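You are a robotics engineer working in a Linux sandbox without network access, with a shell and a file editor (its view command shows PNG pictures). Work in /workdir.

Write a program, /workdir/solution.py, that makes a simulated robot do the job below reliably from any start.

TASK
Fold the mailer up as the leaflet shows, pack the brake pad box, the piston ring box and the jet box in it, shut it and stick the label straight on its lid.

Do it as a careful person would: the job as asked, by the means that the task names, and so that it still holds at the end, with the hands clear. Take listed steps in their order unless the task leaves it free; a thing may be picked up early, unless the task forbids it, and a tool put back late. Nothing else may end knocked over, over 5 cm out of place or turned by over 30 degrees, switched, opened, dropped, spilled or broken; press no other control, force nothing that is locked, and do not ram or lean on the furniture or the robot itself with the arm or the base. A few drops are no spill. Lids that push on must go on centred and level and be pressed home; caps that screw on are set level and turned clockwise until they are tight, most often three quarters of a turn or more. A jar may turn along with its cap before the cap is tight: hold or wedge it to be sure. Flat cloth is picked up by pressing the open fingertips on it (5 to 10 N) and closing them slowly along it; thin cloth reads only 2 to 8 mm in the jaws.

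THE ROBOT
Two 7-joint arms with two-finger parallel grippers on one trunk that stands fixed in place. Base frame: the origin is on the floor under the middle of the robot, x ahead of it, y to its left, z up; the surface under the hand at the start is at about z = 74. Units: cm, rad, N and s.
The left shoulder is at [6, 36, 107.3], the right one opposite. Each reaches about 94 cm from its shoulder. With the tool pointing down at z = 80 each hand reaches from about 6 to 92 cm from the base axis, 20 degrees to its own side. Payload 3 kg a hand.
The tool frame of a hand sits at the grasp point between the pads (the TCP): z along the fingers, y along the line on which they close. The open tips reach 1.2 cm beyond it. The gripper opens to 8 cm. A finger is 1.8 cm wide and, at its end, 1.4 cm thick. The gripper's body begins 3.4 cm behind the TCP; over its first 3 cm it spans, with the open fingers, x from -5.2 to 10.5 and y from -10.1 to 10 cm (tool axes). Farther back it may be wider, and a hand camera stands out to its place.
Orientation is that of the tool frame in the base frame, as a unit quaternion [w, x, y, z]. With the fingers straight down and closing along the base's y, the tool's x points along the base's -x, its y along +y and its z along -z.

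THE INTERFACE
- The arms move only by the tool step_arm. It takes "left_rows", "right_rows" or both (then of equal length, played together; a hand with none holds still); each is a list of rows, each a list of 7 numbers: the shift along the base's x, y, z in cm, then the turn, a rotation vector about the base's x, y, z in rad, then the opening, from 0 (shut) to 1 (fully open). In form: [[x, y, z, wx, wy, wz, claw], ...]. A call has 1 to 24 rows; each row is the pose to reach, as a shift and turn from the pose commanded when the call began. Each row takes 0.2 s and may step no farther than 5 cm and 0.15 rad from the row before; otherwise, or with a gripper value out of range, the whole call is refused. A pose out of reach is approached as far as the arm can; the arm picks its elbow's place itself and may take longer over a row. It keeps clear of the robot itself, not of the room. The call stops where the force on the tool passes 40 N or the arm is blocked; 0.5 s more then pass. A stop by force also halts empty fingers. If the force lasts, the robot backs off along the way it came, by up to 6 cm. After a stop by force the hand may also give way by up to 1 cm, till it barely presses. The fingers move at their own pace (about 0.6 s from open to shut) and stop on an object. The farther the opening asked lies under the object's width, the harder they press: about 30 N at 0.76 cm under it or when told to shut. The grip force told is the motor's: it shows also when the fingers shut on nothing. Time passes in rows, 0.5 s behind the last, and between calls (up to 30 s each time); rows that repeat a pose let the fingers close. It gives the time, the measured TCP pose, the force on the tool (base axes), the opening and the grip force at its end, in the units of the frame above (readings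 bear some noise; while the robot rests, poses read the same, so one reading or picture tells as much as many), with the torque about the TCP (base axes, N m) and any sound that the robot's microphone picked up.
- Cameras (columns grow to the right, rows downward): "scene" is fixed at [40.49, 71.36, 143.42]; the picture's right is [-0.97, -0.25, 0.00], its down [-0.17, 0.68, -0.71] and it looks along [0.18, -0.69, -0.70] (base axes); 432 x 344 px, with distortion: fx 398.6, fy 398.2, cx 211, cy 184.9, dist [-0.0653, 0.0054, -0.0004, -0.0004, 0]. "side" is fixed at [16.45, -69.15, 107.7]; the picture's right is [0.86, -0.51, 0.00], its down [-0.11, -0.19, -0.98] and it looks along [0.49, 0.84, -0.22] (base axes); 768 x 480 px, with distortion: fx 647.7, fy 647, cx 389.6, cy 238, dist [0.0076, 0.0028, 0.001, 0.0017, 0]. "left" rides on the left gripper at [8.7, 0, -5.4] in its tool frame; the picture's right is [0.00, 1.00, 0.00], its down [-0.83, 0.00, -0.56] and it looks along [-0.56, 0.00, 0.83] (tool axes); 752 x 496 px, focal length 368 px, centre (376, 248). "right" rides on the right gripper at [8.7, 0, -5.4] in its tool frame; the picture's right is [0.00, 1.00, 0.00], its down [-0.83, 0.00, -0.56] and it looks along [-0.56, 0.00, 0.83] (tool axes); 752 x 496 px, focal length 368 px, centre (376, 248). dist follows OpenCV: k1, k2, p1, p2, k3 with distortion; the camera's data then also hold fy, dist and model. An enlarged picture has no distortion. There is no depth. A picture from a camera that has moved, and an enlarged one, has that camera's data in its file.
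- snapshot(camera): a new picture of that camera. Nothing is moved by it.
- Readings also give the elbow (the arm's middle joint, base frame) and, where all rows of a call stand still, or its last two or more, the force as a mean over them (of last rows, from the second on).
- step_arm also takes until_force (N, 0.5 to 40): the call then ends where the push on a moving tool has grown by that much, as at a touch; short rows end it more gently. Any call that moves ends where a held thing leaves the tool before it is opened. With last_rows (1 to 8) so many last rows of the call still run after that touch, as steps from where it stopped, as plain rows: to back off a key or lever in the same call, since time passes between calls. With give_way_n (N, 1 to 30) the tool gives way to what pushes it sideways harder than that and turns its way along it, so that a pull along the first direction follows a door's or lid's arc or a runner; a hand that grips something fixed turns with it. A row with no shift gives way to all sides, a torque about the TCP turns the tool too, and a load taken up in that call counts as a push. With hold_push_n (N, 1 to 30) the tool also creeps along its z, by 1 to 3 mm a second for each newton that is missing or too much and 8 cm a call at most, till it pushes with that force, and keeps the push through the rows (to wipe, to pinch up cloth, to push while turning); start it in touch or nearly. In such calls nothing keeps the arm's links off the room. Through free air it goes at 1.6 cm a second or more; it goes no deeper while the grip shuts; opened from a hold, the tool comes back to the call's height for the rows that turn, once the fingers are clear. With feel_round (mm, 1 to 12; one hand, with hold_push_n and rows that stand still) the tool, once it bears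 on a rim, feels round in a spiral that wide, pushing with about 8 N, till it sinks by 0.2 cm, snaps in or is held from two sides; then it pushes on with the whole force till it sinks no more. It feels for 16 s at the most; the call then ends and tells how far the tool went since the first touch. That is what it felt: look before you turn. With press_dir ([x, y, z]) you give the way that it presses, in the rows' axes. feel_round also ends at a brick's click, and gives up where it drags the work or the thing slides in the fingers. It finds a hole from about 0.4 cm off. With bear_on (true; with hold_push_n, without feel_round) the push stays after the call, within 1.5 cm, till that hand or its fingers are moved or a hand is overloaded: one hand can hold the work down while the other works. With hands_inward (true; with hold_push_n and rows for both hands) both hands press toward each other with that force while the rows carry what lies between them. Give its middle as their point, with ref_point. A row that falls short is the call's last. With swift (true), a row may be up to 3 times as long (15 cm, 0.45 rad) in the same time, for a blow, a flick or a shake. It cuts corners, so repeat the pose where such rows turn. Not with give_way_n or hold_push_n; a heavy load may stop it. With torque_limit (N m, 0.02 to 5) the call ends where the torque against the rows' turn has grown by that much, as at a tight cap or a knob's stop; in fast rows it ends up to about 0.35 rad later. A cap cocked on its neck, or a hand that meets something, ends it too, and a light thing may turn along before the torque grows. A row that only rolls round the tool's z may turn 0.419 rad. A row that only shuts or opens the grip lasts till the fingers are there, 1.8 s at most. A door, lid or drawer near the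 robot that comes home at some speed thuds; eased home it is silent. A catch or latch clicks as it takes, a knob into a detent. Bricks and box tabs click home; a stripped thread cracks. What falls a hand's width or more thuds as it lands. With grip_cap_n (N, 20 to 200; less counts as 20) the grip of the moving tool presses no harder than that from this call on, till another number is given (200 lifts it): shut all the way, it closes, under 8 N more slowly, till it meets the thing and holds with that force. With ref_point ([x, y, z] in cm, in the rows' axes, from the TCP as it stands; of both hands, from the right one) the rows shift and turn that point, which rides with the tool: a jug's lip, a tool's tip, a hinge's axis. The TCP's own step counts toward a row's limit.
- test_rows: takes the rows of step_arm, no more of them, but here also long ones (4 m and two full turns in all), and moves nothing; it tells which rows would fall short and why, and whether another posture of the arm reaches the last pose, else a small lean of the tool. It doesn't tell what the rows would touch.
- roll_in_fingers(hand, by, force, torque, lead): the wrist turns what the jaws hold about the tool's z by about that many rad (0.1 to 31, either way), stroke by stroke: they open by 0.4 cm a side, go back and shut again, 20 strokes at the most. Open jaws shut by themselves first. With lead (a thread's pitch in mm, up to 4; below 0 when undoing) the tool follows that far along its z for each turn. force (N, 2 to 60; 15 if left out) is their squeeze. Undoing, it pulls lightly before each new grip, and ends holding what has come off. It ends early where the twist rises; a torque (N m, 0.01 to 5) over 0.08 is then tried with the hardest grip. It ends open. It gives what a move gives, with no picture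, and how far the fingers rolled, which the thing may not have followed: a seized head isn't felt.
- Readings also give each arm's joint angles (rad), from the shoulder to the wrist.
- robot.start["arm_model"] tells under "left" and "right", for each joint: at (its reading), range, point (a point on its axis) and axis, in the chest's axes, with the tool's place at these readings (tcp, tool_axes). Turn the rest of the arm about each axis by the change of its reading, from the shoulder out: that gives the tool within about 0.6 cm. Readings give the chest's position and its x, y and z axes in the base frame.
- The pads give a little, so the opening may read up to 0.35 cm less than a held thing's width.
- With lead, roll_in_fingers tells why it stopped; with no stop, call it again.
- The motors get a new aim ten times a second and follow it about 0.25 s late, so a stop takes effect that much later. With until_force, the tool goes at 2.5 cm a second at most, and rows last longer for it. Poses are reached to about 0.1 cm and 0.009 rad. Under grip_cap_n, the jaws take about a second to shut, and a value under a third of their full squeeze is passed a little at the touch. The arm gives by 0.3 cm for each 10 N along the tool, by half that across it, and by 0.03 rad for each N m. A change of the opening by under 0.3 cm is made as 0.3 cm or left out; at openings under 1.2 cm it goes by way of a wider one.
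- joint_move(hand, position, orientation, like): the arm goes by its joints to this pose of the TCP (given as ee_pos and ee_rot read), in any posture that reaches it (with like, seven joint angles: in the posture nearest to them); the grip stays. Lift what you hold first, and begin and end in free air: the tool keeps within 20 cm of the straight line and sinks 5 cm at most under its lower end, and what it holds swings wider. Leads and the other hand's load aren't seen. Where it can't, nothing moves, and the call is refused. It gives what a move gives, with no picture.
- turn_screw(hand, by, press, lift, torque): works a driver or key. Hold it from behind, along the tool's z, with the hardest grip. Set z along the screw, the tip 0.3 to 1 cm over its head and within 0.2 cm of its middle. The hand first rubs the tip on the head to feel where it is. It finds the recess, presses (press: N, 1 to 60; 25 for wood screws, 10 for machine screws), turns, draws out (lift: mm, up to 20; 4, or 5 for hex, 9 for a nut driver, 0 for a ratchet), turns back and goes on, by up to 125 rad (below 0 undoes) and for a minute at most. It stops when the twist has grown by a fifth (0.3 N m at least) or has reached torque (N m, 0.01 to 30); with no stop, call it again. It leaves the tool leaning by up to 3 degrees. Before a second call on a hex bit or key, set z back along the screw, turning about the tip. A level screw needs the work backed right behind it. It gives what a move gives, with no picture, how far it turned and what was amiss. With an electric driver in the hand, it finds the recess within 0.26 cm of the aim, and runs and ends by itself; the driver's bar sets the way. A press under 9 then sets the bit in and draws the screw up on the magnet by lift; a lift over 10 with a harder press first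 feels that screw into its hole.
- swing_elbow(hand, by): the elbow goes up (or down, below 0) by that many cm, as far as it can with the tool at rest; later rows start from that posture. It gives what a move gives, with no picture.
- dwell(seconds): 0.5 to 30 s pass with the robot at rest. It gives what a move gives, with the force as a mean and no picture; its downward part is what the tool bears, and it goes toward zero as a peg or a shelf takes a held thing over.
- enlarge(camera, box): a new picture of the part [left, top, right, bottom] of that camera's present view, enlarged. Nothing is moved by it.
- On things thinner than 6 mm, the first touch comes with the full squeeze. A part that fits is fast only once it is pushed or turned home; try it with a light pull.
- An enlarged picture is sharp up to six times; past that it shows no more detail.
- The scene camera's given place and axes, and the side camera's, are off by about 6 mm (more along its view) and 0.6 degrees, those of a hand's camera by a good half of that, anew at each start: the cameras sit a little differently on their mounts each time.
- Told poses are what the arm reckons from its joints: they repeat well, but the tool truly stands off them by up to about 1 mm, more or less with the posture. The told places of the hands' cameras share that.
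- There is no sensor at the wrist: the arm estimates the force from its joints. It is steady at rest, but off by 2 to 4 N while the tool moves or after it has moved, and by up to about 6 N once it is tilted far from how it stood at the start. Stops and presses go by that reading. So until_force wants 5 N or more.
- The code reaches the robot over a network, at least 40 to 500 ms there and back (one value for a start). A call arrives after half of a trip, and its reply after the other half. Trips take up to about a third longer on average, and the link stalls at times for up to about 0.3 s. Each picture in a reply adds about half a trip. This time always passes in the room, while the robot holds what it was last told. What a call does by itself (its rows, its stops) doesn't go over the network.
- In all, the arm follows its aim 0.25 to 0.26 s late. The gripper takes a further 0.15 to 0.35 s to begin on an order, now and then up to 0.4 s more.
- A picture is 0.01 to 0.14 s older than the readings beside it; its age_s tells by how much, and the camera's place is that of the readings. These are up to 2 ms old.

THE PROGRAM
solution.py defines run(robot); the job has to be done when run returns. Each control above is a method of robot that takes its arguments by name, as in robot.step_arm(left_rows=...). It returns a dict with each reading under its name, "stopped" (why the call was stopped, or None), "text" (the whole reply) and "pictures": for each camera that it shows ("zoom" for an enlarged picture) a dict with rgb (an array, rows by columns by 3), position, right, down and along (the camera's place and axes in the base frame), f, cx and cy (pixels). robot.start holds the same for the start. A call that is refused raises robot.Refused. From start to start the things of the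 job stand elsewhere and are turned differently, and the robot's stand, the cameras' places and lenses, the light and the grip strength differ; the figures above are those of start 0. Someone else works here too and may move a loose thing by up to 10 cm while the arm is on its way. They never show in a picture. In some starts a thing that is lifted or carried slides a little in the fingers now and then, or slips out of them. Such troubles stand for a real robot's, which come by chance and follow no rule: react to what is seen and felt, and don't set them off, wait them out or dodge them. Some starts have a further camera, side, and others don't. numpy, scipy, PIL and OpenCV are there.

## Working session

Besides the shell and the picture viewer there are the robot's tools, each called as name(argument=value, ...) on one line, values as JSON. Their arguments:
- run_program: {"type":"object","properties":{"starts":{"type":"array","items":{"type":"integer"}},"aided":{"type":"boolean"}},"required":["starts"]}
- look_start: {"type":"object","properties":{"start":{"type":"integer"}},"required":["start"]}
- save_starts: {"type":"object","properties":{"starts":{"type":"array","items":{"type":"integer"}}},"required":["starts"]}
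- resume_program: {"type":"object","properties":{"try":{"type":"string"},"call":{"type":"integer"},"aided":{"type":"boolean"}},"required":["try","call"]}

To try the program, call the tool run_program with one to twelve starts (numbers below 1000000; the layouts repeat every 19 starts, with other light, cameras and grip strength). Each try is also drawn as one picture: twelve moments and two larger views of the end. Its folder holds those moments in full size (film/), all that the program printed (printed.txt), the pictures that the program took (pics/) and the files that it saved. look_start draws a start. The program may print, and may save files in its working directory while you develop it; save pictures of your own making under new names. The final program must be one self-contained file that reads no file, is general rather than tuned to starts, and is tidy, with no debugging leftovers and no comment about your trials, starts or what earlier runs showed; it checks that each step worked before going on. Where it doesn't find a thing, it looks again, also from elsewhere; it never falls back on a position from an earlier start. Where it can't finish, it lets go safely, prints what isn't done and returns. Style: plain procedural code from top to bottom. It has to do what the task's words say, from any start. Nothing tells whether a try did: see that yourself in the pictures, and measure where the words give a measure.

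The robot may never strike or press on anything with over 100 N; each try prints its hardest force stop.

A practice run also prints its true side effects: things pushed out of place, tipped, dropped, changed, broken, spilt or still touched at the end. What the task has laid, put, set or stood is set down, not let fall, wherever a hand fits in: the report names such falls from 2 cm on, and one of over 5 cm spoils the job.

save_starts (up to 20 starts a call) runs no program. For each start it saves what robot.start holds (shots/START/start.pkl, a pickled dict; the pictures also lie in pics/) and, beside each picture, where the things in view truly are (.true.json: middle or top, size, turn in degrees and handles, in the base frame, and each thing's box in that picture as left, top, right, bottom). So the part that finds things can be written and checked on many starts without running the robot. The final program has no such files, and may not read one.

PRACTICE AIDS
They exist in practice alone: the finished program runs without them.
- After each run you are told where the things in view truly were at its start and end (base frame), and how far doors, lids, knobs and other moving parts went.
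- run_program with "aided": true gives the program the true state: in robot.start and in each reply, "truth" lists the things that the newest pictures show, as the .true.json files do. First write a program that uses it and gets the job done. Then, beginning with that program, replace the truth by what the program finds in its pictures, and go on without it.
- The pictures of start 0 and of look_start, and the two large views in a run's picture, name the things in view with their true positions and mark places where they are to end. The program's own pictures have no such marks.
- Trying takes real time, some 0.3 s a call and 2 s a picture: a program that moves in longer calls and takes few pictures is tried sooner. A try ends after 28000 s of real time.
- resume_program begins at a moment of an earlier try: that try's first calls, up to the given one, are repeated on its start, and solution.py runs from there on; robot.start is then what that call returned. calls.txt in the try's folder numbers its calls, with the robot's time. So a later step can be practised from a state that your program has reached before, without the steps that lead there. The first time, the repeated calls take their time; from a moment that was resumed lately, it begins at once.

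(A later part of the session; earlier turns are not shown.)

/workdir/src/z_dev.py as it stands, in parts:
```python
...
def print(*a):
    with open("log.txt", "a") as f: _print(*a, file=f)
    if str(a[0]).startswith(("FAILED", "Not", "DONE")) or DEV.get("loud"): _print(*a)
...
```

run_program(starts=[100,101,102,103,104,105,106,107,108,109])

```text
start 100: the program ran to its end; ended at 1085 s after 445 calls; force stops 1, the hardest at 40 N; side effects: none; picture: runs/083_start100/film.png
truly, at the start (base frame, cm): mailer middle [46.9, -9.7, 74.1], turned -107.0 degrees; brake pad box middle [67.9, 14.3, 74.9], turned 109.0 degrees; mailer inside top [47.3, -9.8, 74.3], turned -107.0 degrees; piston ring box middle [78.2, 11.7, 74.8], turned 150.0 degrees; jet box middle [51.7, 18.8, 74.8], turned -130.0 degrees; label middle [72.9, -38.5, 81.5], turned -90.0 degrees; mailer left inner wall middle [53.1, 10.5, 74.1], turned to 0.0 degrees (shut 90.0, open 0.0); mailer left wall top middle [52.0, 6.8, 74.1], turned to 0.0 degrees (shut 90.0, open 0.0); mailer left outer wall middle [50.8, 3.1, 74.1], turned to 0.0 degrees (shut 90.0, open 0.0); mailer left back ear middle [59.6, -0.8, 74.1], turned to 0.0 degrees (shut 90.0, open 0.0); mailer left front ear middle [41.3, 4.8, 74.1], turned to -0.0 degrees (shut 90.0, open 0.0); mailer right back ear middle [52.5, -24.2, 74.1], turned to 0.0 degrees (shut 90.0, open 0.0); mailer right wall top middle [41.9, -26.2, 74.1], turned to 0.0 degrees (shut 90.0, open 0.0); mailer right outer wall middle [43.0, -22.5, 74.1], turned to 0.0 degrees (shut 90.0, open 0.0); mailer right inner wall middle [40.7, -29.9, 74.1], turned to 0.0 degrees (shut 90.0, open 0.0); mailer left lid wing middle [68.7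, -4.5, 74.1], turned to 0.0 degrees (shut 90.0, open 0.0)
truly, at the end (base frame, cm): mailer middle [46.2, -2.2, 74.1], turned -92.0 degrees; brake pad box middle [46.5, 1.5, 75.2], turned 86.0 degrees; mailer inside top [46.6, -2.2, 74.3], turned -92.0 degrees; piston ring box middle [48.6, -5.9, 75.1], turned 176.0 degrees; jet box middle [43.8, -5.0, 75.1], turned -3.0 degrees; label middle [46.5, -4.0, 81.2], turned -92.0 degrees; mailer right wall top middle [45.9, -11.7, 81.3], turned to 87.9 degrees (shut 90.0, open 0.0); mailer left wall top middle [46.6, 7.3, 81.3], turned to 88.2 degrees (shut 90.0, open 0.0); mailer right outer wall middle [45.9, -12.0, 77.7], turned to 89.6 degrees (shut 90.0, open 0.0); mailer left outer wall middle [46.6, 7.7, 77.7], turned to 89.6 degrees (shut 90.0, open 0.0); mailer right front ear middle [42.4, -11.6, 77.6], turned to 89.7 degrees (shut 90.0, open 0.0); mailer left lid wing middle [46.7, 6.1, 78.4], turned to 97.9 degrees (shut 90.0, open 0.0); mailer right lid wing middle [46.1, -10.3, 78.4], turned to 103.0 degrees (shut 90.0, open 0.0); mailer right inner wall middle [45.9, -11.3, 77.8], turned to 91.5 degrees (shut 90.0, open 0.0); mailer left front ear middle [43.2, 7.4, 77.6], turned to 90.0 degrees (shut 90.0, open 0.0); mailer left inner wall middle [46.6, 6.9, 77.8], turned to 91.2 degrees (shut 90.0, open 0.0)
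truly, parts that move: mailer left inner wall turns from 90 (shut) to 0 (open) degrees: 0 at the start, 0 to 108.2 on the way, 91.2 at the end; mailer left wall top turns from 90 (shut) to 0 (open) degrees: 0 at the start, -0.3 to 99.2 on the way, 88.2 at the end; mailer left outer wall turns from 90 (shut) to 0 (open) degrees: 0 at the start, -0.5 to 90.6 on the way, 89.6 at the end; mailer left back ear turns from 90 (shut) to 0 (open) degrees: 0 at the start, 0 to 172 on the way, 90 at the end; mailer left front ear turns from 90 (shut) to 0 (open) degrees: -0 at the start, -34.1 to 172 on the way, 90 at the end; mailer right back ear turns from 90 (shut) to 0 (open) degrees: 0 at the start, 0 to 172 on the way, 89.7 at the end; mailer right wall top turns from 90 (shut) to 0 (open) degrees: 0 at the start, -0.3 to 98.3 on the way, 87.9 at the end; mailer right outer wall turns from 90 (shut) to 0 (open) degrees: 0 at the start, -1.2 to 90.6 on the way, 89.6 at the end
The mailer is folded, packed, shut and labelled.

start 101: the program ran to its end; ended at 1155 s after 452 calls; force stops 0; side effects: none; picture: runs/083_start101/film.png
truly, at the start (base frame, cm): mailer middle [48.4, 0.9, 74.1], turned -102.0 degrees; brake pad box middle [62.2, 22.8, 74.9], turned 179.0 degrees; mailer inside top [48.8, 0.9, 74.3], turned -102.0 degrees; piston ring box middle [72.0, 20.1, 74.8], turned 33.0 degrees; jet box middle [76.2, 30.4, 74.8], turned -9.0 degrees; label middle [59.6, -23.3, 81.5], turned -120.0 degrees; label feeder middle [63.1, -25.3, 77.7], turned -120.0 degrees; mailer right lid wing middle [65.0, -14.1, 74.1], turned to 0.0 degrees (shut 90.0, open 0.0); mailer right back ear middle [55.3, -13.0, 74.1], turned to 0.0 degrees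 (shut 90.0, open 0.0); mailer lid middle [67.2, -2.9, 74.1], turned to -0.0 degrees (shut 90.0, open 0.0); mailer tuck flap middle [76.2, -4.8, 74.1], turned to -0.0 degrees (shut 90.0, open 0.0); mailer right wall top middle [44.9, -16.0, 74.1], turned to 0.0 degrees (shut 90.0, open 0.0); mailer back wall middle [57.9, -1.0, 74.1], turned to -0.0 degrees (shut 90.0, open 0.0); mailer right inner wall middle [44.1, -19.7, 74.1], turned to 0.0 degrees (shut 90.0, open 0.0); mailer right outer wall middle [45.7, -12.2, 74.1], turned to 0.0 degrees (shut 90.0, open 0.0); mailer left inner wall middle [52.7, 21.6, 74.1], turned to 0.0 degrees (shut 90.0, open 0.0)
truly, at the end (base frame, cm): mailer middle [46.3, 6.9, 74.1], turned -93.0 degrees; brake pad box middle [46.5, 10.4, 75.2], turned -95.0 degrees; mailer inside top [46.7, 6.8, 74.3], turned -93.0 degrees; piston ring box middle [48.6, 3.2, 75.1], turned 85.0 degrees; jet box middle [43.7, 3.9, 75.1], turned -6.0 degrees; label middle [46.4, 4.7, 81.2], turned -94.0 degrees; mailer right wall top middle [45.7, -2.6, 81.3], turned to 88.0 degrees (shut 90.0, open 0.0); mailer left wall top middle [46.8, 16.4, 81.3], turned to 88.3 degrees (shut 90.0, open 0.0); mailer right outer wall middle [45.7, -3.0, 77.7], turned to 89.6 degrees (shut 90.0, open 0.0); mailer left outer wall middle [46.8, 16.7, 77.7], turned to 89.6 degrees (shut 90.0, open 0.0); mailer left lid wing middle [46.9, 15.2, 78.4], turned to 97.9 degrees (shut 90.0, open 0.0); mailer right front ear middle [42.3, -2.4, 77.6], turned to 90.0 degrees (shut 90.0, open 0.0); mailer left front ear middle [43.4, 16.5, 77.6], turned to 89.9 degrees (shut 90.0, open 0.0); mailer right lid wing middle [46.0, -1.2, 78.4], turned to 103.1 degrees (shut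 90.0, open 0.0); mailer right inner wall middle [45.8, -2.3, 77.8], turned to 91.4 degrees (shut 90.0, open 0.0); mailer left inner wall middle [46.8, 16.0, 77.8], turned to 91.1 degrees (shut 90.0, open 0.0)
truly, parts that move: mailer right lid wing turns from 90 (shut) to 0 (open) degrees: 0 at the start, -5.5 to 172 on the way, 103.1 at the end; mailer right back ear turns from 90 (shut) to 0 (open) degrees: 0 at the start, 0 to 172 on the way, 89.8 at the end; mailer lid turns from 90 (shut) to 0 (open) degrees: -0 at the start, -8.2 to 91.5 on the way, 91.5 at the end; mailer tuck flap turns from 90 (shut) to 0 (open) degrees: -0 at the start, -0.8 to 114.2 on the way, 88.1 at the end; mailer right wall top turns from 90 (shut) to 0 (open) degrees: 0 at the start, -0.3 to 99.1 on the way, 88 at the end; mailer back wall turns from 90 (shut) to 0 (open) degrees: -0 at the start, -0 to 133.3 on the way, 90.7 at the end; mailer right inner wall turns from 90 (shut) to 0 (open) degrees: 0 at the start, 0 to 110.9 on the way, 91.4 at the end; mailer right outer wall turns from 90 (shut) to 0 (open) degrees: 0 at the start, -1.2 to 90.5 on the way, 89.6 at the end
The mailer is folded, packed, shut and labelled.

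start 102: the program ran to its end; ended at 1084 s after 458 calls; force stops 0; side effects: none; picture: runs/083_start102/film.png
truly, at the start (base frame, cm): mailer middle [51.0, 3.2, 74.1], turned -100.0 degrees; brake pad box middle [71.4, 26.2, 74.9], turned 83.0 degrees; mailer inside top [51.4, 3.1, 74.3], turned -100.0 degrees; piston ring box middle [83.5, 27.6, 74.8], turned -4.0 degrees; jet box middle [71.8, 19.0, 74.8], turned -95.0 degrees; label middle [73.2, -24.6, 81.5], turned -99.0 degrees; mailer right back ear middle [58.4, -10.5, 74.1], turned to 0.0 degrees (shut 90.0, open 0.0); mailer right inner wall middle [47.4, -17.6, 74.1], turned to 0.0 degrees (shut 90.0, open 0.0); label feeder middle [77.2, -25.2, 77.7], turned -99.0 degrees; mailer right lid wing middle [68.1, -11.2, 74.1], turned to 0.0 degrees (shut 90.0, open 0.0); mailer right wall top middle [48.1, -13.8, 74.1], turned to 0.0 degrees (shut 90.0, open 0.0); mailer right outer wall middle [48.7, -10.0, 74.1], turned to 0.0 degrees (shut 90.0, open 0.0); washed float bowl middle [63.0, -45.5, 75.8], turned -90.0 degrees; washed carburettor body middle [50.6, -45.5, 78.1], turned -90.0 degrees; mailer back wall middle [60.6, 1.6, 74.1], turned to -0.0 degrees (shut 90.0, open 0.0); mailer lid middle [70.0, 0.0, 74.1], turned to -0.0 degrees (shut 90.0, open 0.0)
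truly, at the end (base frame, cm): mailer middle [49.0, 5.1, 74.1], turned -93.0 degrees; brake pad box middle [49.2, 9.4, 75.2], turned 84.0 degrees; mailer inside top [49.4, 5.0, 74.3], turned -93.0 degrees; piston ring box middle [51.3, 1.2, 75.1], turned -6.0 degrees; jet box middle [46.3, 2.3, 75.1], turned -3.0 degrees; label middle [49.1, 3.2, 81.2], turned -93.0 degrees; mailer right wall top middle [48.6, -4.5, 81.3], turned to 88.9 degrees (shut 90.0, open 0.0); mailer left wall top middle [49.4, 14.6, 81.3], turned to 89.4 degrees (shut 90.0, open 0.0); mailer right outer wall middle [48.5, -4.8, 77.7], turned to 89.6 degrees (shut 90.0, open 0.0); mailer left outer wall middle [49.5, 14.9, 77.7], turned to 89.6 degrees (shut 90.0, open 0.0); mailer right front ear middle [45.1, -4.3, 77.6], turned to 89.8 degrees (shut 90.0, open 0.0); mailer right lid wing middle [48.8, -3.0, 78.4], turned to 103.0 degrees (shut 90.0, open 0.0); mailer right inner wall middle [48.6, -4.1, 77.8], turned to 90.5 degrees (shut 90.0, open 0.0); mailer left lid wing middle [49.5, 13.4, 78.4], turned to 96.7 degrees (shut 90.0, open 0.0); mailer left front ear middle [46.0, 14.7, 77.6], turned to 89.9 degrees (shut 90.0, open 0.0); mailer left inner wall middle [49.4, 14.2, 77.8], turned to 90.0 degrees (shut 90.0, open 0.0)
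truly, parts that move: mailer right back ear turns from 90 (shut) to 0 (open) degrees: 0 at the start, 0 to 172 on the way, 89.8 at the end; mailer right inner wall turns from 90 (shut) to 0 (open) degrees: 0 at the start, 0 to 106.6 on the way, 90.5 at the end; mailer right lid wing turns from 90 (shut) to 0 (open) degrees: 0 at the start, -3.8 to 172 on the way, 103 at the end; mailer right wall top turns from 90 (shut) to 0 (open) degrees: 0 at the start, -0.3 to 98.3 on the way, 88.9 at the end; mailer right outer wall turns from 90 (shut) to 0 (open) degrees: 0 at the start, -0.1 to 90.6 on the way, 89.6 at the end; mailer back wall turns from 90 (shut) to 0 (open) degrees: -0 at the start, -0 to 133.3 on the way, 90.7 at the end; mailer lid turns from 90 (shut) to 0 (open) degrees: -0 at the start, -6.6 to 91.5 on the way, 91.5 at the end; mailer left wall top turns from 90 (shut) to 0 (open) degrees: 0 at the start, -0.3 to 99.1 on the way, 89.4 at the end
The mailer is folded, packed, shut and labelled.

start 103: the program ran to its end; ended at 244 s after 103 calls; force stops 0; side effects: none; picture: runs/083_start103/film.png
truly, at the start (base frame, cm): mailer middle [45.6, -2.4, 74.1], turned -100.0 degrees; brake pad box middle [70.9, 18.4, 74.9], turned -85.0 degrees; mailer inside top [45.9, -2.5, 74.3], turned -100.0 degrees; piston ring box middle [78.8, 4.7, 74.8], turned 106.0 degrees; jet box middle [85.4, 19.1, 74.8], turned -116.0 degrees; label middle [68.5, -32.8, 81.5], turned -121.0 degrees; mailer left inner wall middle [49.2, 18.4, 74.1], turned to 0.0 degrees (shut 90.0, open 0.0); mailer left back ear middle [57.1, 8.0, 74.1], turned to 0.0 degrees (shut 90.0, open 0.0); mailer left wall top middle [48.5, 14.6, 74.1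], turned to 0.0 degrees (shut 90.0, open 0.0); mailer left outer wall middle [47.9, 10.8, 74.1], turned to 0.0 degrees (shut 90.0, open 0.0); mailer left lid wing middle [66.5, 5.5, 74.1], turned to 0.0 degrees (shut 90.0, open 0.0); mailer right back ear middle [52.9, -16.1, 74.1], turned to 0.0 degrees (shut 90.0, open 0.0); mailer left front ear middle [38.2, 11.3, 74.1], turned to -0.0 degrees (shut 90.0, open 0.0); mailer right wall top middle [42.6, -19.4, 74.1], turned to 0.0 degrees (shut 90.0, open 0.0); mailer right outer wall middle [43.3, -15.6, 74.1], turned to 0.0 degrees (shut 90.0, open 0.0); mailer right inner wall middle [41.9, -23.2, 74.1], turned to 0.0 degrees (shut 90.0, open 0.0)
truly, at the end (base frame, cm): mailer middle [43.0, -6.2, 74.2], turned -92.0 degrees; brake pad box middle [70.9, 18.4, 74.9], turned -85.0 degrees; mailer inside top [43.4, -6.2, 74.3], turned -92.0 degrees; piston ring box middle [78.8, 4.7, 74.8], turned 106.0 degrees; jet box middle [85.4, 19.1, 74.8], turned -116.0 degrees; label middle [68.5, -32.8, 81.5], turned -121.0 degrees; mailer right lid wing middle [55.4, -18.0, 85.5], turned to -1.2 degrees (shut 90.0, open 0.0); mailer right back ear middle [50.5, -18.7, 77.1], turned to -1.2 degrees (shut 90.0, open 0.0); mailer right front ear middle [35.3, -18.0, 77.5], turned to -24.0 degrees (shut 90.0, open 0.0); mailer left front ear middle [39.9, 3.0, 77.6], turned to 97.9 degrees (shut 90.0, open 0.0); mailer right wall top middle [42.5, -23.5, 74.2], turned to 0.0 degrees (shut 90.0, open 0.0); mailer right outer wall middle [42.6, -19.6, 74.2], turned to -0.0 degrees (shut 90.0, open 0.0); mailer right inner wall middle [42.4, -27.3, 74.2], turned to 0.0 degrees (shut 90.0, open 0.0); mailer front wall middle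 [36.8, -6.0, 77.7], turned to 89.0 degrees (shut 90.0, open 0.0); mailer lid middle [55.7, -6.6, 85.5], turned to -0.4 degrees (shut 90.0, open 0.0); mailer left lid wing middle [56.1, 4.8, 85.5], turned to 1.0 degrees (shut 90.0, open 0.0)
truly, parts that move: mailer left inner wall turns from 90 (shut) to 0 (open) degrees: 0 at the start, 0 to 1.1 on the way, 0.9 at the end; mailer left back ear turns from 90 (shut) to 0 (open) degrees: 0 at the start, 0 to 1.4 on the way, 0.3 at the end; mailer left wall top turns from 90 (shut) to 0 (open) degrees: 0 at the start, -0.3 to 1 on the way, 0.8 at the end; mailer left outer wall turns from 90 (shut) to 0 (open) degrees: 0 at the start, -0.2 to 0.1 on the way, -0 at the end; mailer left lid wing turns from 90 (shut) to 0 (open) degrees: 0 at the start, 0 to 1.2 on the way, 1 at the end; mailer right back ear turns from 90 (shut) to 0 (open) degrees: 0 at the start, -1.8 to 0.1 on the way, -1.2 at the end; mailer left front ear turns from 90 (shut) to 0 (open) degrees: -0 at the start, -45 to 172 on the way, 97.9 at the end; mailer right wall top turns from 90 (shut) to 0 (open) degrees: 0 at the start, -0.3 to 4.6 on the way, 0 at the end
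Stopped because the fingers missed a front ear. Not done: folding the mailer, packing the boxes, shutting the lid, sticking the label on.

start 104: the program ran to its end; ended at 1101 s after 455 calls; force stops 0; side effects: none; picture: runs/083_start104/film.png
truly, at the start (base frame, cm): mailer middle [36.4, 14.7, 74.1], turned -100.0 degrees; brake pad box middle [54.9, 31.3, 74.9], turned -80.0 degrees; mailer inside top [36.8, 14.7, 74.3], turned -100.0 degrees; piston ring box middle [70.5, 35.0, 74.8], turned 149.0 degrees; jet box middle [69.9, 25.4, 74.8], turned 162.0 degrees; label middle [53.0, -18.5, 81.5], turned -111.0 degrees; mailer left inner wall middle [40.1, 35.5, 74.1], turned to 0.0 degrees (shut 90.0, open 0.0); mailer left wall top middle [39.4, 31.8, 74.1], turned to 0.0 degrees (shut 90.0, open 0.0); label feeder middle [56.7, -20.0, 77.7], turned -111.0 degrees; mailer right lid wing middle [53.4, 0.2, 74.1], turned to 0.0 degrees (shut 90.0, open 0.0); mailer right back ear middle [43.7, 1.0, 74.1], turned to 0.0 degrees (shut 90.0, open 0.0); mailer left outer wall middle [38.8, 27.9, 74.1], turned to 0.0 degrees (shut 90.0, open 0.0); mailer left front ear middle [29.1, 28.5, 74.1], turned to -0.0 degrees (shut 90.0, open 0.0); mailer left back ear middle [48.0, 25.1, 74.1], turned to 0.0 degrees (shut 90.0, open 0.0); mailer right wall top middle [33.4, -2.3, 74.1], turned to 0.0 degrees (shut 90.0, open 0.0); mailer right inner wall middle [32.8, -6.1, 74.1], turned to 0.0 degrees (shut 90.0, open 0.0)
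truly, at the end (base frame, cm): mailer middle [46.6, 11.7, 74.1], turned -92.0 degrees; brake pad box middle [47.0, 15.8, 75.2], turned -93.0 degrees; mailer inside top [47.0, 11.6, 74.3], turned -92.0 degrees; piston ring box middle [49.0, 7.9, 75.1], turned 176.0 degrees; jet box middle [44.1, 8.9, 75.1], turned 176.0 degrees; label middle [46.6, 9.5, 81.2], turned -93.0 degrees; mailer left wall top middle [47.0, 21.2, 81.3], turned to 89.6 degrees (shut 90.0, open 0.0); mailer right wall top middle [46.2, 2.1, 81.3], turned to 89.0 degrees (shut 90.0, open 0.0); label feeder middle [56.7, -20.0, 77.7], turned -111.0 degrees; mailer left outer wall middle [47.0, 21.5, 77.7], turned to 89.6 degrees (shut 90.0, open 0.0); mailer right outer wall middle [46.2, 1.8, 77.7], turned to 89.6 degrees (shut 90.0, open 0.0); mailer left lid wing middle [47.0, 20.0, 78.4], turned to 98.0 degrees (shut 90.0, open 0.0); mailer left front ear middle [43.5, 21.3, 77.6], turned to 89.9 degrees (shut 90.0, open 0.0); mailer left inner wall middle [46.9, 20.8, 77.8], turned to 89.8 degrees (shut 90.0, open 0.0); mailer right front ear middle [42.8, 2.3, 77.6], turned to 90.0 degrees (shut 90.0, open 0.0); mailer right lid wing middle [46.4, 3.6, 78.4], turned to 103.1 degrees (shut 90.0, open 0.0)
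truly, parts that move: mailer left inner wall turns from 90 (shut) to 0 (open) degrees: 0 at the start, 0 to 105.1 on the way, 89.8 at the end; mailer left wall top turns from 90 (shut) to 0 (open) degrees: 0 at the start, -0.3 to 98.8 on the way, 89.6 at the end; mailer right lid wing turns from 90 (shut) to 0 (open) degrees: 0 at the start, 0 to 172 on the way, 103.1 at the end; mailer right back ear turns from 90 (shut) to 0 (open) degrees: 0 at the start, 0 to 172 on the way, 89.9 at the end; mailer left outer wall turns from 90 (shut) to 0 (open) degrees: 0 at the start, -0.7 to 90.6 on the way, 89.6 at the end; mailer left front ear turns from 90 (shut) to 0 (open) degrees: -0 at the start, -46.6 to 172 on the way, 89.9 at the end; mailer left back ear turns from 90 (shut) to 0 (open) degrees: 0 at the start, 0 to 172 on the way, 90 at the end; mailer right wall top turns from 90 (shut) to 0 (open) degrees: 0 at the start, -0.3 to 98.4 on the way, 89 at the end
The mailer is folded, packed, shut and labelled.

start 105: the program ran to its end; ended at 1080 s after 440 calls; force stops 0; side effects: none; picture: runs/083_start105/film.png
truly, at the start (base frame, cm): mailer middle [43.2, -5.6, 74.1], turned -82.0 degrees; brake pad box middle [59.4, 22.4, 74.9], turned 0.0 degrees; mailer inside top [43.6, -5.5, 74.3], turned -82.0 degrees; piston ring box middle [75.8, 19.4, 74.8], turned -114.0 degrees; jet box middle [67.3, 15.3, 74.8], turned -96.0 degrees; label middle [58.5, -30.2, 81.5], turned -100.0 degrees; label feeder middle [62.5, -30.9, 77.7], turned -100.0 degrees; mailer right back ear middle [54.3, -16.4, 74.1], turned to 0.0 degrees (shut 90.0, open 0.0); mailer right lid wing middle [63.8, -14.2, 74.1], turned to 0.0 degrees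 (shut 90.0, open 0.0); mailer right inner wall middle [46.1, -26.5, 74.1], turned to 0.0 degrees (shut 90.0, open 0.0); mailer right wall top middle [45.5, -22.7, 74.1], turned to 0.0 degrees (shut 90.0, open 0.0); mailer right outer wall middle [45.0, -18.8, 74.1], turned to 0.0 degrees (shut 90.0, open 0.0); mailer left inner wall middle [40.3, 15.4, 74.1], turned to 0.0 degrees (shut 90.0, open 0.0); mailer left wall top middle [40.9, 11.6, 74.1], turned to 0.0 degrees (shut 90.0, open 0.0); mailer left back ear middle [51.0, 7.9, 74.1], turned to 0.0 degrees (shut 90.0, open 0.0); mailer left outer wall middle [41.4, 7.7, 74.1], turned to 0.0 degrees (shut 90.0, open 0.0)
truly, at the end (base frame, cm): mailer middle [46.7, -0.2, 74.1], turned -91.0 degrees; brake pad box middle [46.5, 3.9, 75.2], turned 88.0 degrees; mailer inside top [47.1, -0.2, 74.3], turned -91.0 degrees; piston ring box middle [48.8, -3.8, 75.1], turned -92.0 degrees; jet box middle [43.8, -2.9, 75.1], turned 0.0 degrees; label middle [45.8, -2.1, 81.2], turned -91.0 degrees; mailer right wall top middle [46.5, -9.7, 81.3], turned to 88.0 degrees (shut 90.0, open 0.0); mailer left wall top middle [46.8, 9.4, 81.3], turned to 88.5 degrees (shut 90.0, open 0.0); mailer right outer wall middle [46.5, -10.0, 77.7], turned to 89.6 degrees (shut 90.0, open 0.0); mailer left outer wall middle [46.8, 9.7, 77.7], turned to 89.6 degrees (shut 90.0, open 0.0); mailer right front ear middle [43.1, -9.6, 77.6], turned to 90.0 degrees (shut 90.0, open 0.0); mailer right lid wing middle [46.7, -8.3, 78.4], turned to 103.0 degrees (shut 90.0, open 0.0); mailer right inner wall middle [46.5, -9.3, 77.8], turned to 91.4 degrees (shut 90.0, open 0.0); mailer left lid wing middle [46.9, 8.2, 78.4], turned to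 98.0 degrees (shut 90.0, open 0.0); mailer left front ear middle [43.4, 9.4, 77.6], turned to 90.0 degrees (shut 90.0, open 0.0); mailer left inner wall middle [46.8, 9.0, 77.8], turned to 90.9 degrees (shut 90.0, open 0.0)
truly, parts that move: mailer right back ear turns from 90 (shut) to 0 (open) degrees: 0 at the start, 0 to 172 on the way, 89.9 at the end; mailer right lid wing turns from 90 (shut) to 0 (open) degrees: 0 at the start, -5.2 to 172 on the way, 103 at the end; mailer right inner wall turns from 90 (shut) to 0 (open) degrees: 0 at the start, 0 to 109.7 on the way, 91.4 at the end; mailer right wall top turns from 90 (shut) to 0 (open) degrees: 0 at the start, -0.3 to 98.4 on the way, 88 at the end; mailer right outer wall turns from 90 (shut) to 0 (open) degrees: 0 at the start, -0.8 to 90.5 on the way, 89.6 at the end; mailer left inner wall turns from 90 (shut) to 0 (open) degrees: 0 at the start, 0 to 110.3 on the way, 90.9 at the end; mailer left wall top turns from 90 (shut) to 0 (open) degrees: 0 at the start, -0.3 to 99.2 on the way, 88.5 at the end; mailer left back ear turns from 90 (shut) to 0 (open) degrees: 0 at the start, 0 to 172 on the way, 90 at the end
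The mailer is folded, packed, shut and labelled.

start 106: the program ran to its end; ended at 1037 s after 475 calls; force stops 0; side effects: none; picture: runs/083_start106/film.png
truly, at the start (base frame, cm): mailer middle [41.0, 7.0, 74.1], turned -99.0 degrees; brake pad box middle [53.4, 37.1, 74.9], turned 31.0 degrees; mailer inside top [41.4, 7.0, 74.3], turned -99.0 degrees; piston ring box middle [64.3, 39.6, 74.8], turned 86.0 degrees; jet box middle [67.1, 29.5, 74.8], turned 60.0 degrees; label middle [53.5, -20.7, 81.5], turned -75.0 degrees; mailer left inner wall middle [44.3, 27.9, 74.1], turned to 0.0 degrees (shut 90.0, open 0.0); mailer left wall top middle [43.7, 24.1, 74.1], turned to 0.0 degrees (shut 90.0, open 0.0); mailer right back ear middle [48.5, -6.6, 74.1], turned to 0.0 degrees (shut 90.0, open 0.0); mailer right lid wing middle [58.2, -7.2, 74.1], turned to 0.0 degrees (shut 90.0, open 0.0); mailer back wall middle [50.6, 5.5, 74.1], turned to -0.0 degrees (shut 90.0, open 0.0); mailer lid middle [60.0, 4.0, 74.1], turned to -0.0 degrees (shut 90.0, open 0.0); mailer left outer wall middle [43.1, 20.3, 74.1], turned to 0.0 degrees (shut 90.0, open 0.0); label feeder middle [57.5, -19.7, 77.7], turned -75.0 degrees; mailer left back ear middle [52.4, 17.6, 74.1], turned to 0.0 degrees (shut 90.0, open 0.0); mailer right outer wall middle [38.9, -6.2, 74.1], turned to 0.0 degrees (shut 90.0, open 0.0)
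truly, at the end (base frame, cm): mailer middle [46.3, 9.2, 74.1], turned -93.0 degrees; brake pad box middle [46.6, 13.1, 75.2], turned 87.0 degrees; mailer inside top [46.7, 9.2, 74.3], turned -93.0 degrees; piston ring box middle [48.7, 5.3, 75.1], turned 86.0 degrees; jet box middle [43.9, 6.4, 75.1], turned 176.0 degrees; label middle [46.4, 7.4, 81.2], turned -93.0 degrees; mailer left wall top middle [46.8, 18.7, 81.3], turned to 89.4 degrees (shut 90.0, open 0.0); mailer right wall top middle [45.9, -0.3, 81.3], turned to 88.6 degrees (shut 90.0, open 0.0); label feeder middle [57.5, -19.7, 77.7], turned -75.0 degrees; mailer left outer wall middle [46.8, 19.0, 77.7], turned to 89.6 degrees (shut 90.0, open 0.0); mailer right outer wall middle [45.9, -0.6, 77.7], turned to 89.6 degrees (shut 90.0, open 0.0); mailer left lid wing middle [46.9, 17.6, 78.4], turned to 97.3 degrees (shut 90.0, open 0.0); mailer left front ear middle [43.4, 18.9, 77.6], turned to 89.7 degrees (shut 90.0, open 0.0); mailer left inner wall middle [46.8, 18.3, 77.8], turned to 90.0 degrees (shut 90.0, open 0.0); mailer right front ear middle [42.5, -0.1, 77.6], turned to 90.0 degrees (shut 90.0, open 0.0); mailer right lid wing middle [46.1, 1.1, 78.4], turned to 103.0 degrees (shut 90.0, open 0.0)
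truly, parts that move: mailer left inner wall turns from 90 (shut) to 0 (open) degrees: 0 at the start, 0 to 110 on the way, 90 at the end; mailer left wall top turns from 90 (shut) to 0 (open) degrees: 0 at the start, -0.3 to 99.1 on the way, 89.4 at the end; mailer right back ear turns from 90 (shut) to 0 (open) degrees: 0 at the start, 0 to 172 on the way, 89.6 at the end; mailer right lid wing turns from 90 (shut) to 0 (open) degrees: 0 at the start, -4.3 to 172 on the way, 103 at the end; mailer back wall turns from 90 (shut) to 0 (open) degrees: -0 at the start, -0 to 132.3 on the way, 90.7 at the end; mailer lid turns from 90 (shut) to 0 (open) degrees: -0 at the start, -8 to 91.5 on the way, 91.5 at the end; mailer left outer wall turns from 90 (shut) to 0 (open) degrees: 0 at the start, -0.3 to 90.6 on the way, 89.6 at the end; mailer left back ear turns from 90 (shut) to 0 (open) degrees: 0 at the start, -3.6 to 172 on the way, 89.8 at the end
The mailer is folded, packed, shut and labelled.

start 107: the program ran to its end; ended at 997 s after 438 calls; force stops 0; side effects: none; picture: runs/083_start107/film.png
truly, at the start (base frame, cm): mailer middle [48.9, -6.2, 74.1], turned -84.0 degrees; brake pad box middle [52.3, 29.1, 74.9], turned 95.0 degrees; mailer inside top [49.3, -6.2, 74.3], turned -84.0 degrees; piston ring box middle [69.8, 26.4, 74.8], turned 37.0 degrees; jet box middle [60.2, 16.7, 74.8], turned -85.0 degrees; label middle [60.5, -25.9, 81.5], turned -115.0 degrees; label feeder middle [64.2, -27.6, 77.7], turned -115.0 degrees; mailer right back ear middle [59.7, -17.4, 74.1], turned to 0.0 degrees (shut 90.0, open 0.0); mailer right inner wall middle [51.2, -27.2, 74.1], turned to 0.0 degrees (shut 90.0, open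 0.0); mailer right wall top middle [50.8, -23.4, 74.1], turned to 0.0 degrees (shut 90.0, open 0.0); mailer right outer wall middle [50.3, -19.6, 74.1], turned to 0.0 degrees (shut 90.0, open 0.0); mailer right lid wing middle [69.3, -15.5, 74.1], turned to 0.0 degrees (shut 90.0, open 0.0); green bowl gasket middle [64.5, -45.5, 75.6], turned -90.0 degrees; washed float bowl middle [53.0, -45.5, 75.8], turned -90.0 degrees; gasket rest middle [64.5, -45.5, 74.7], turned -90.0 degrees; mailer right front ear middle [40.7, -19.5, 74.1], turned to -0.0 degrees (shut 90.0, open 0.0)
truly, at the end (base frame, cm): mailer middle [46.9, 3.9, 74.1], turned -92.0 degrees; brake pad box middle [47.0, 7.6, 75.2], turned 86.0 degrees; mailer inside top [47.3, 3.9, 74.3], turned -92.0 degrees; piston ring box middle [49.1, 0.0, 75.1], turned 85.0 degrees; jet box middle [44.2, 1.2, 75.1], turned -3.0 degrees; label middle [46.9, 2.1, 81.2], turned -92.0 degrees; mailer right wall top middle [46.6, -5.7, 81.3], turned to 88.6 degrees (shut 90.0, open 0.0); mailer left wall top middle [47.1, 13.4, 81.3], turned to 88.5 degrees (shut 90.0, open 0.0); mailer right outer wall middle [46.6, -6.0, 77.7], turned to 89.6 degrees (shut 90.0, open 0.0); mailer left outer wall middle [47.1, 13.7, 77.7], turned to 89.6 degrees (shut 90.0, open 0.0); mailer right front ear middle [43.2, -5.5, 77.6], turned to 90.0 degrees (shut 90.0, open 0.0); mailer right lid wing middle [46.8, -4.2, 78.4], turned to 103.0 degrees (shut 90.0, open 0.0); mailer right inner wall middle [46.6, -5.3, 77.8], turned to 90.9 degrees (shut 90.0, open 0.0); mailer left lid wing middle [47.3, 12.2, 78.4], turned to 97.5 degrees (shut 90.0, open 0.0); mailer left front ear middle [43.7, 13.4, 77.6], turned to 90.0 degrees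 (shut 90.0, open 0.0); mailer left inner wall middle [47.1, 13.0, 77.8], turned to 91.0 degrees (shut 90.0, open 0.0)
truly, parts that move: mailer right back ear turns from 90 (shut) to 0 (open) degrees: 0 at the start, 0 to 172 on the way, 89.6 at the end; mailer right inner wall turns from 90 (shut) to 0 (open) degrees: 0 at the start, 0 to 109.5 on the way, 90.9 at the end; mailer right wall top turns from 90 (shut) to 0 (open) degrees: 0 at the start, -0.3 to 98.4 on the way, 88.6 at the end; mailer right outer wall turns from 90 (shut) to 0 (open) degrees: 0 at the start, -1 to 90.4 on the way, 89.6 at the end; mailer right lid wing turns from 90 (shut) to 0 (open) degrees: 0 at the start, -5.4 to 172 on the way, 103 at the end; mailer right front ear turns from 90 (shut) to 0 (open) degrees: -0 at the start, -48 to 172 on the way, 90 at the end; mailer left inner wall turns from 90 (shut) to 0 (open) degrees: -0 at the start, -0 to 110.5 on the way, 91 at the end; mailer left wall top turns from 90 (shut) to 0 (open) degrees: -0 at the start, -0.3 to 98.9 on the way, 88.5 at the end
The mailer is folded, packed, shut and labelled.

start 108: the program ran to its end; ended at 1192 s after 457 calls; force stops 0; side effects: none; picture: runs/083_start108/film.png
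truly, at the start (base frame, cm): mailer middle [44.4, -2.0, 74.1], turned -108.0 degrees; brake pad box middle [61.9, 22.3, 74.9], turned -104.0 degrees; mailer inside top [44.8, -2.1, 74.3], turned -108.0 degrees; piston ring box middle [74.5, 12.7, 74.8], turned 131.0 degrees; jet box middle [65.7, 13.8, 74.8], turned -81.0 degrees; label middle [58.7, -30.8, 81.5], turned -75.0 degrees; label feeder middle [62.6, -29.7, 77.7], turned -75.0 degrees; mailer right lid wing middle [59.2, -18.8, 74.1], turned to 0.0 degrees (shut 90.0, open 0.0); mailer right back ear middle [49.7, -16.6, 74.1], turned to 0.0 degrees (shut 90.0, open 0.0); mailer left inner wall middle [51.0, 18.1, 74.1], turned to 0.0 degrees (shut 90.0, open 0.0); mailer left wall top middle [49.8, 14.4, 74.1], turned to 0.0 degrees (shut 90.0, open 0.0); mailer lid middle [62.7, -8.0, 74.1], turned to -0.0 degrees (shut 90.0, open 0.0); mailer right inner wall middle [37.8, -22.0, 74.1], turned to 0.0 degrees (shut 90.0, open 0.0); mailer right wall top middle [39.0, -18.4, 74.1], turned to 0.0 degrees (shut 90.0, open 0.0); mailer right outer wall middle [40.2, -14.7, 74.1], turned to 0.0 degrees (shut 90.0, open 0.0); mailer left outer wall middle [48.6, 10.8, 74.1], turned to 0.0 degrees (shut 90.0, open 0.0)
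truly, at the end (base frame, cm): mailer middle [46.3, -1.2, 74.1], turned -92.0 degrees; brake pad box middle [46.4, 3.3, 75.2], turned -94.0 degrees; mailer inside top [46.7, -1.2, 74.3], turned -92.0 degrees; piston ring box middle [48.7, -4.8, 75.1], turned 87.0 degrees; jet box middle [43.7, -3.7, 75.1], turned -3.0 degrees; label middle [46.3, -3.1, 81.2], turned -92.0 degrees; mailer right wall top middle [46.0, -10.7, 81.3], turned to 88.1 degrees (shut 90.0, open 0.0); mailer left wall top middle [46.7, 8.4, 81.3], turned to 88.1 degrees (shut 90.0, open 0.0); mailer right outer wall middle [46.0, -11.0, 77.7], turned to 89.6 degrees (shut 90.0, open 0.0); mailer left outer wall middle [46.7, 8.7, 77.7], turned to 89.6 degrees (shut 90.0, open 0.0); mailer left lid wing middle [46.8, 7.2, 78.4], turned to 97.5 degrees (shut 90.0, open 0.0); mailer right front ear middle [42.6, -10.5, 77.6], turned to 89.6 degrees (shut 90.0, open 0.0); mailer right lid wing middle [46.2, -9.3, 78.4], turned to 103.1 degrees (shut 90.0, open 0.0); mailer right inner wall middle [46.0, -10.3, 77.8], turned to 91.3 degrees (shut 90.0, open 0.0); mailer left front ear middle [43.3, 8.4, 77.6], turned to 90.0 degrees (shut 90.0, open 0.0); mailer left inner wall middle [46.7, 8.0, 77.8], turned to 91.3 degrees (shut 90.0, open 0.0)
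truly, parts that move: mailer right lid wing turns from 90 (shut) to 0 (open) degrees: 0 at the start, -5 to 172 on the way, 103.1 at the end; mailer right back ear turns from 90 (shut) to 0 (open) degrees: 0 at the start, 0 to 172 on the way, 89.6 at the end; mailer left inner wall turns from 90 (shut) to 0 (open) degrees: 0 at the start, 0 to 108.9 on the way, 91.3 at the end; mailer left wall top turns from 90 (shut) to 0 (open) degrees: 0 at the start, -0.3 to 99.2 on the way, 88.1 at the end; mailer lid turns from 90 (shut) to 0 (open) degrees: -0 at the start, -6.2 to 91.5 on the way, 91.5 at the end; mailer right inner wall turns from 90 (shut) to 0 (open) degrees: 0 at the start, 0 to 110.4 on the way, 91.3 at the end; mailer right wall top turns from 90 (shut) to 0 (open) degrees: 0 at the start, -0.3 to 98.2 on the way, 88.1 at the end; mailer right outer wall turns from 90 (shut) to 0 (open) degrees: 0 at the start, -0.5 to 90.5 on the way, 89.6 at the end
The mailer is folded, packed, shut and labelled.

start 109: the program ran to its end; ended at 1163 s after 458 calls; force stops 0; side effects: none; picture: runs/083_start109/film.png
truly, at the start (base frame, cm): mailer middle [50.0, -6.6, 74.1], turned -83.0 degrees; brake pad box middle [64.8, 22.0, 74.9], turned -59.0 degrees; mailer inside top [50.4, -6.5, 74.3], turned -83.0 degrees; piston ring box middle [79.0, 12.2, 74.8], turned 110.0 degrees; jet box middle [77.7, 23.9, 74.8], turned -19.0 degrees; label middle [74.1, -32.9, 81.5], turned -108.0 degrees; mailer right inner wall middle [52.6, -27.5, 74.1], turned to 0.0 degrees (shut 90.0, open 0.0); mailer right wall top middle [52.2, -23.7, 74.1], turned to 0.0 degrees (shut 90.0, open 0.0); mailer right outer wall middle [51.7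, -19.9, 74.1], turned to 0.0 degrees (shut 90.0, open 0.0); mailer right back ear middle [61.0, -17.6, 74.1], turned to 0.0 degrees (shut 90.0, open 0.0); mailer left lid wing middle [67.7, 7.1, 74.1], turned to 0.0 degrees (shut 90.0, open 0.0); mailer left inner wall middle [47.4, 14.4, 74.1], turned to 0.0 degrees (shut 90.0, open 0.0); mailer left back ear middle [58.0, 6.8, 74.1], turned to 0.0 degrees (shut 90.0, open 0.0); label feeder middle [78.0, -34.2, 77.7], turned -108.0 degrees; mailer left wall top middle [47.9, 10.6, 74.1], turned to 0.0 degrees (shut 90.0, open 0.0); mailer right front ear middle [42.0, -19.9, 74.1], turned to -0.0 degrees (shut 90.0, open 0.0)
truly, at the end (base frame, cm): mailer middle [46.8, -1.9, 74.1], turned -92.0 degrees; brake pad box middle [46.8, 2.0, 75.2], turned -94.0 degrees; mailer inside top [47.2, -2.0, 74.3], turned -92.0 degrees; piston ring box middle [48.8, -5.7, 75.1], turned 86.0 degrees; jet box middle [43.8, -4.6, 75.1], turned -3.0 degrees; label middle [46.8, -3.9, 81.2], turned -92.0 degrees; mailer left wall top middle [47.1, 7.6, 81.3], turned to 88.0 degrees (shut 90.0, open 0.0); mailer right wall top middle [46.5, -11.5, 81.3], turned to 89.2 degrees (shut 90.0, open 0.0); mailer left outer wall middle [47.1, 7.9, 77.7], turned to 89.6 degrees (shut 90.0, open 0.0); mailer right outer wall middle [46.4, -11.8, 77.7], turned to 89.6 degrees (shut 90.0, open 0.0); mailer left lid wing middle [47.2, 6.4, 78.4], turned to 98.0 degrees (shut 90.0, open 0.0); mailer left front ear middle [43.7, 7.7, 77.6], turned to 90.0 degrees (shut 90.0, open 0.0); mailer right front ear middle [43.0, -11.3, 77.6], turned to 90.0 degrees (shut 90.0, open 0.0); mailer left inner wall middle [47.1, 7.2, 77.8], turned to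 91.4 degrees (shut 90.0, open 0.0); mailer right lid wing middle [46.6, -10.0, 78.4], turned to 103.1 degrees (shut 90.0, open 0.0); mailer right inner wall middle [46.5, -11.1, 77.8], turned to 90.2 degrees (shut 90.0, open 0.0)
truly, parts that move: mailer right inner wall turns from 90 (shut) to 0 (open) degrees: 0 at the start, 0 to 107.4 on the way, 90.2 at the end; mailer right wall top turns from 90 (shut) to 0 (open) degrees: 0 at the start, -0.3 to 98.6 on the way, 89.2 at the end; mailer right outer wall turns from 90 (shut) to 0 (open) degrees: 0 at the start, -0.4 to 90.5 on the way, 89.6 at the end; mailer right back ear turns from 90 (shut) to 0 (open) degrees: 0 at the start, 0 to 172 on the way, 89.8 at the end; mailer left lid wing turns from 90 (shut) to 0 (open) degrees: 0 at the start, -7.2 to 164.5 on the way, 98 at the end; mailer left inner wall turns from 90 (shut) to 0 (open) degrees: 0 at the start, 0 to 112.6 on the way, 91.4 at the end; mailer left back ear turns from 90 (shut) to 0 (open) degrees: 0 at the start, 0 to 172 on the way, 90 at the end; mailer left wall top turns from 90 (shut) to 0 (open) degrees: 0 at the start, -0.3 to 99.2 on the way, 88 at the end
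The mailer is folded, packed, shut and labelled.
```

```bash
cd /workdir && md5sum solution.py && ls runs/083_start103 runs/083_start103/film runs/083_start103/pics | tr '\n' ' ' && tail -32 runs/083_start103/calls.txt | tr '\n' ';'
```

```text
8f661c75b3107f8831fff2f5c5861abf  solution.py
runs/083_start103: calls.txt film film.png pics printed.txt solution.py  runs/083_start103/film: 00_0s.png 01_14s.png 02_32s.png 03_45s.png 04_62s.png 05_74s.png 06_114s.png 07_129s.png 08_153s.png 09_192s.png 10_226s.png 11_244s.png  runs/083_start103/pics: 000_left.json 000_left.png 000_right.json 000_right.png 000_scene.json 000_scene.png 000_side.json 000_side.png 003_left.json 003_left.png 004_right.json 004_right.png 007_left.json 007_left.png 008_right.json 008_right.png 010_left.json 010_left.png 011_right.json 011_right.png 015_right.json 015_right.png 018_right.json 018_right.png 022_right.json 022_right.png 027_right.json 027_right.png 030_right.json 030_right.png 035_right.json 035_right.png 078_right.json 078_right.png 089_left.json 089_left.png 72 144.6 s step_arm;73 146.3 s step_arm;74 151.0 s step_arm;75 153.5 s step_arm;76 182.2 s dwell;77 186.7 s step_arm;78 187.8 s step_arm;79 191.1 s step_arm;80 192.3 s joint_move;81 197.0 s step_arm;82 197.9 s step_arm;83 199.2 s step_arm;84 201.7 s step_arm;85 202.6 s step_arm;86 204.2 s step_arm;87 208.9 s step_arm;88 210.7 s step_arm;89 214.3 s dwell;90 217.5 s step_arm;91 218.6 s step_arm;92 222.5 s step_arm;93 226.2 s step_arm;94 230.1 s step_arm;95 231.6 s step_arm;96 232.7 s step_arm;97 233.8 s step_arm;98 235.1 s step_arm;99 237.0 s step_arm;100 238.7 s step_arm;101 240.0 s step_arm;102 241.9 s step_arm;103 243.6 s step_arm;
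```

View /workdir/runs/083_start103/film.png

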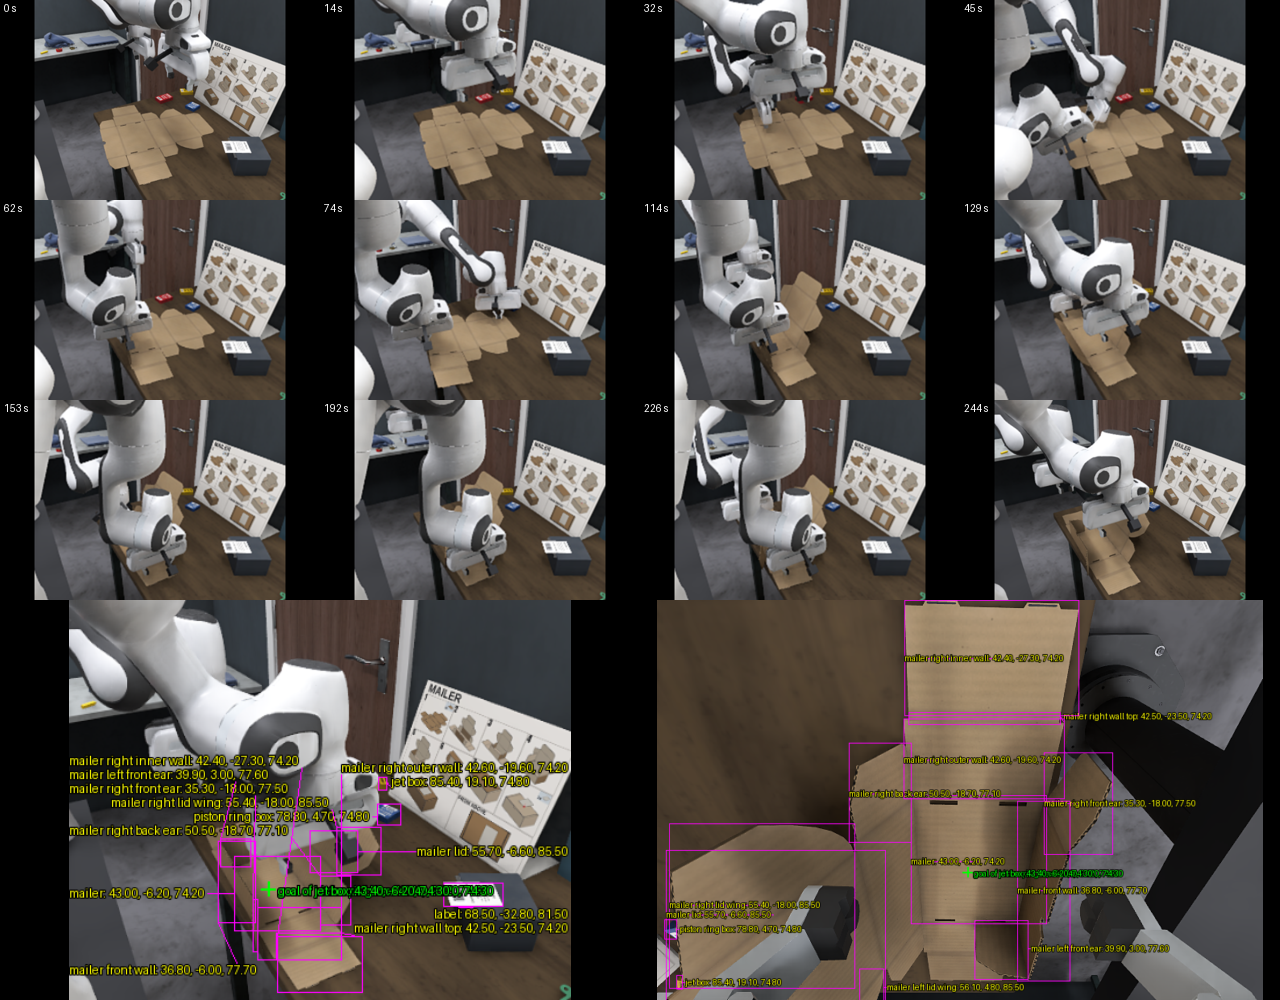

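```bash
cd /workdir && cat > solution.py <<'E'
def run(robot):
    s = robot.start
    for k in ("left_ee_pos","left_opening","left_finger_force","left_contact_force","right_contact_force"): print(k, s[k])
    for i in range(3):
        r = robot.step_arm(left_rows=[[0,0,0,0,0,0,0]]*2, grip_cap_n=200)
        print(r["left_opening"], r["left_finger_force"], r["left_contact_force"], r["stopped"])
    print([(t["name"], t.get("now")) for t in robot.snapshot(camera="left").get("truth", []) if "ear" in t["name"] or "front" in t["name"]])
    robot.snapshot(camera="side")
E
grep -h "pinch a front ear" runs/0[78]*/log.txt | sed 's/.*| //' | awk '{for(i=1;i<=NF;i++) if ($i ~ /^0\.[0-9][0-9]$|^1\.[0-9][0-9]$/) printf "%s ", $i}'; echo; for w in "a back ear" "the front wall" "the tuck flap" "a wing"; do echo "$w"; grep -h "pinch $w" runs/0[78]*/log.txt | sed 's/.*| //' | awk '{for(i=1;i<=NF;i++) if ($i ~ /^0\.[0-9][0-9]$|^1\.[0-9][0-9]$/) print $i}' | sort -n | uniq -c | awk '{printf "%s×%s ", $2, $1}'; echo; done
```

```text
0.76 0.76 0.78 0.74 0.78 0.74 0.76 0.76 0.76 0.76 0.79 0.79 0.77 0.78 0.78 0.81 0.80 0.78 0.80 0.80 0.75 0.80 0.76 0.80 0.77 0.75 0.76 0.78 0.79 0.76 0.78 0.74 0.76 0.76 0.80 0.80 0.78 0.75 0.78 0.78 0.77 0.77 0.78 0.78 0.81 0.76 0.79 0.77 0.78 0.76 0.78 0.78 0.80 0.76 0.81 0.78 0.77 0.75 0.78 0.76 0.78 0.76 0.77 0.77 0.78 0.76 0.77 0.78 0.80 0.80 0.81 0.78 
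a back ear
0.48×1 0.49×3 0.50×4 0.51×7 0.52×7 0.53×14 0.54×8 0.55×11 0.56×2 0.57×2 0.58×1 0.59×5 0.60×3 0.61×2 0.62×2 
the front wall
0.26×1 0.27×7 0.28×17 0.29×27 0.30×20 0.31×4 0.32×6 0.34×1 0.35×1 0.37×3 0.42×1 0.46×3 0.47×4 0.48×7 0.49×5 0.50×3 0.51×1 0.60×1 0.61×2 0.62×1 
the tuck flap
0.26×2 0.27×7 0.28×15 0.29×19 0.30×7 
a wing
0.26×1 0.27×4 0.28×8 0.29×9 0.30×3 0.54×1 0.55×2 0.56×6 0.57×2 0.58×1 0.59×4 0.60×4 0.61×4 0.62×1 
```

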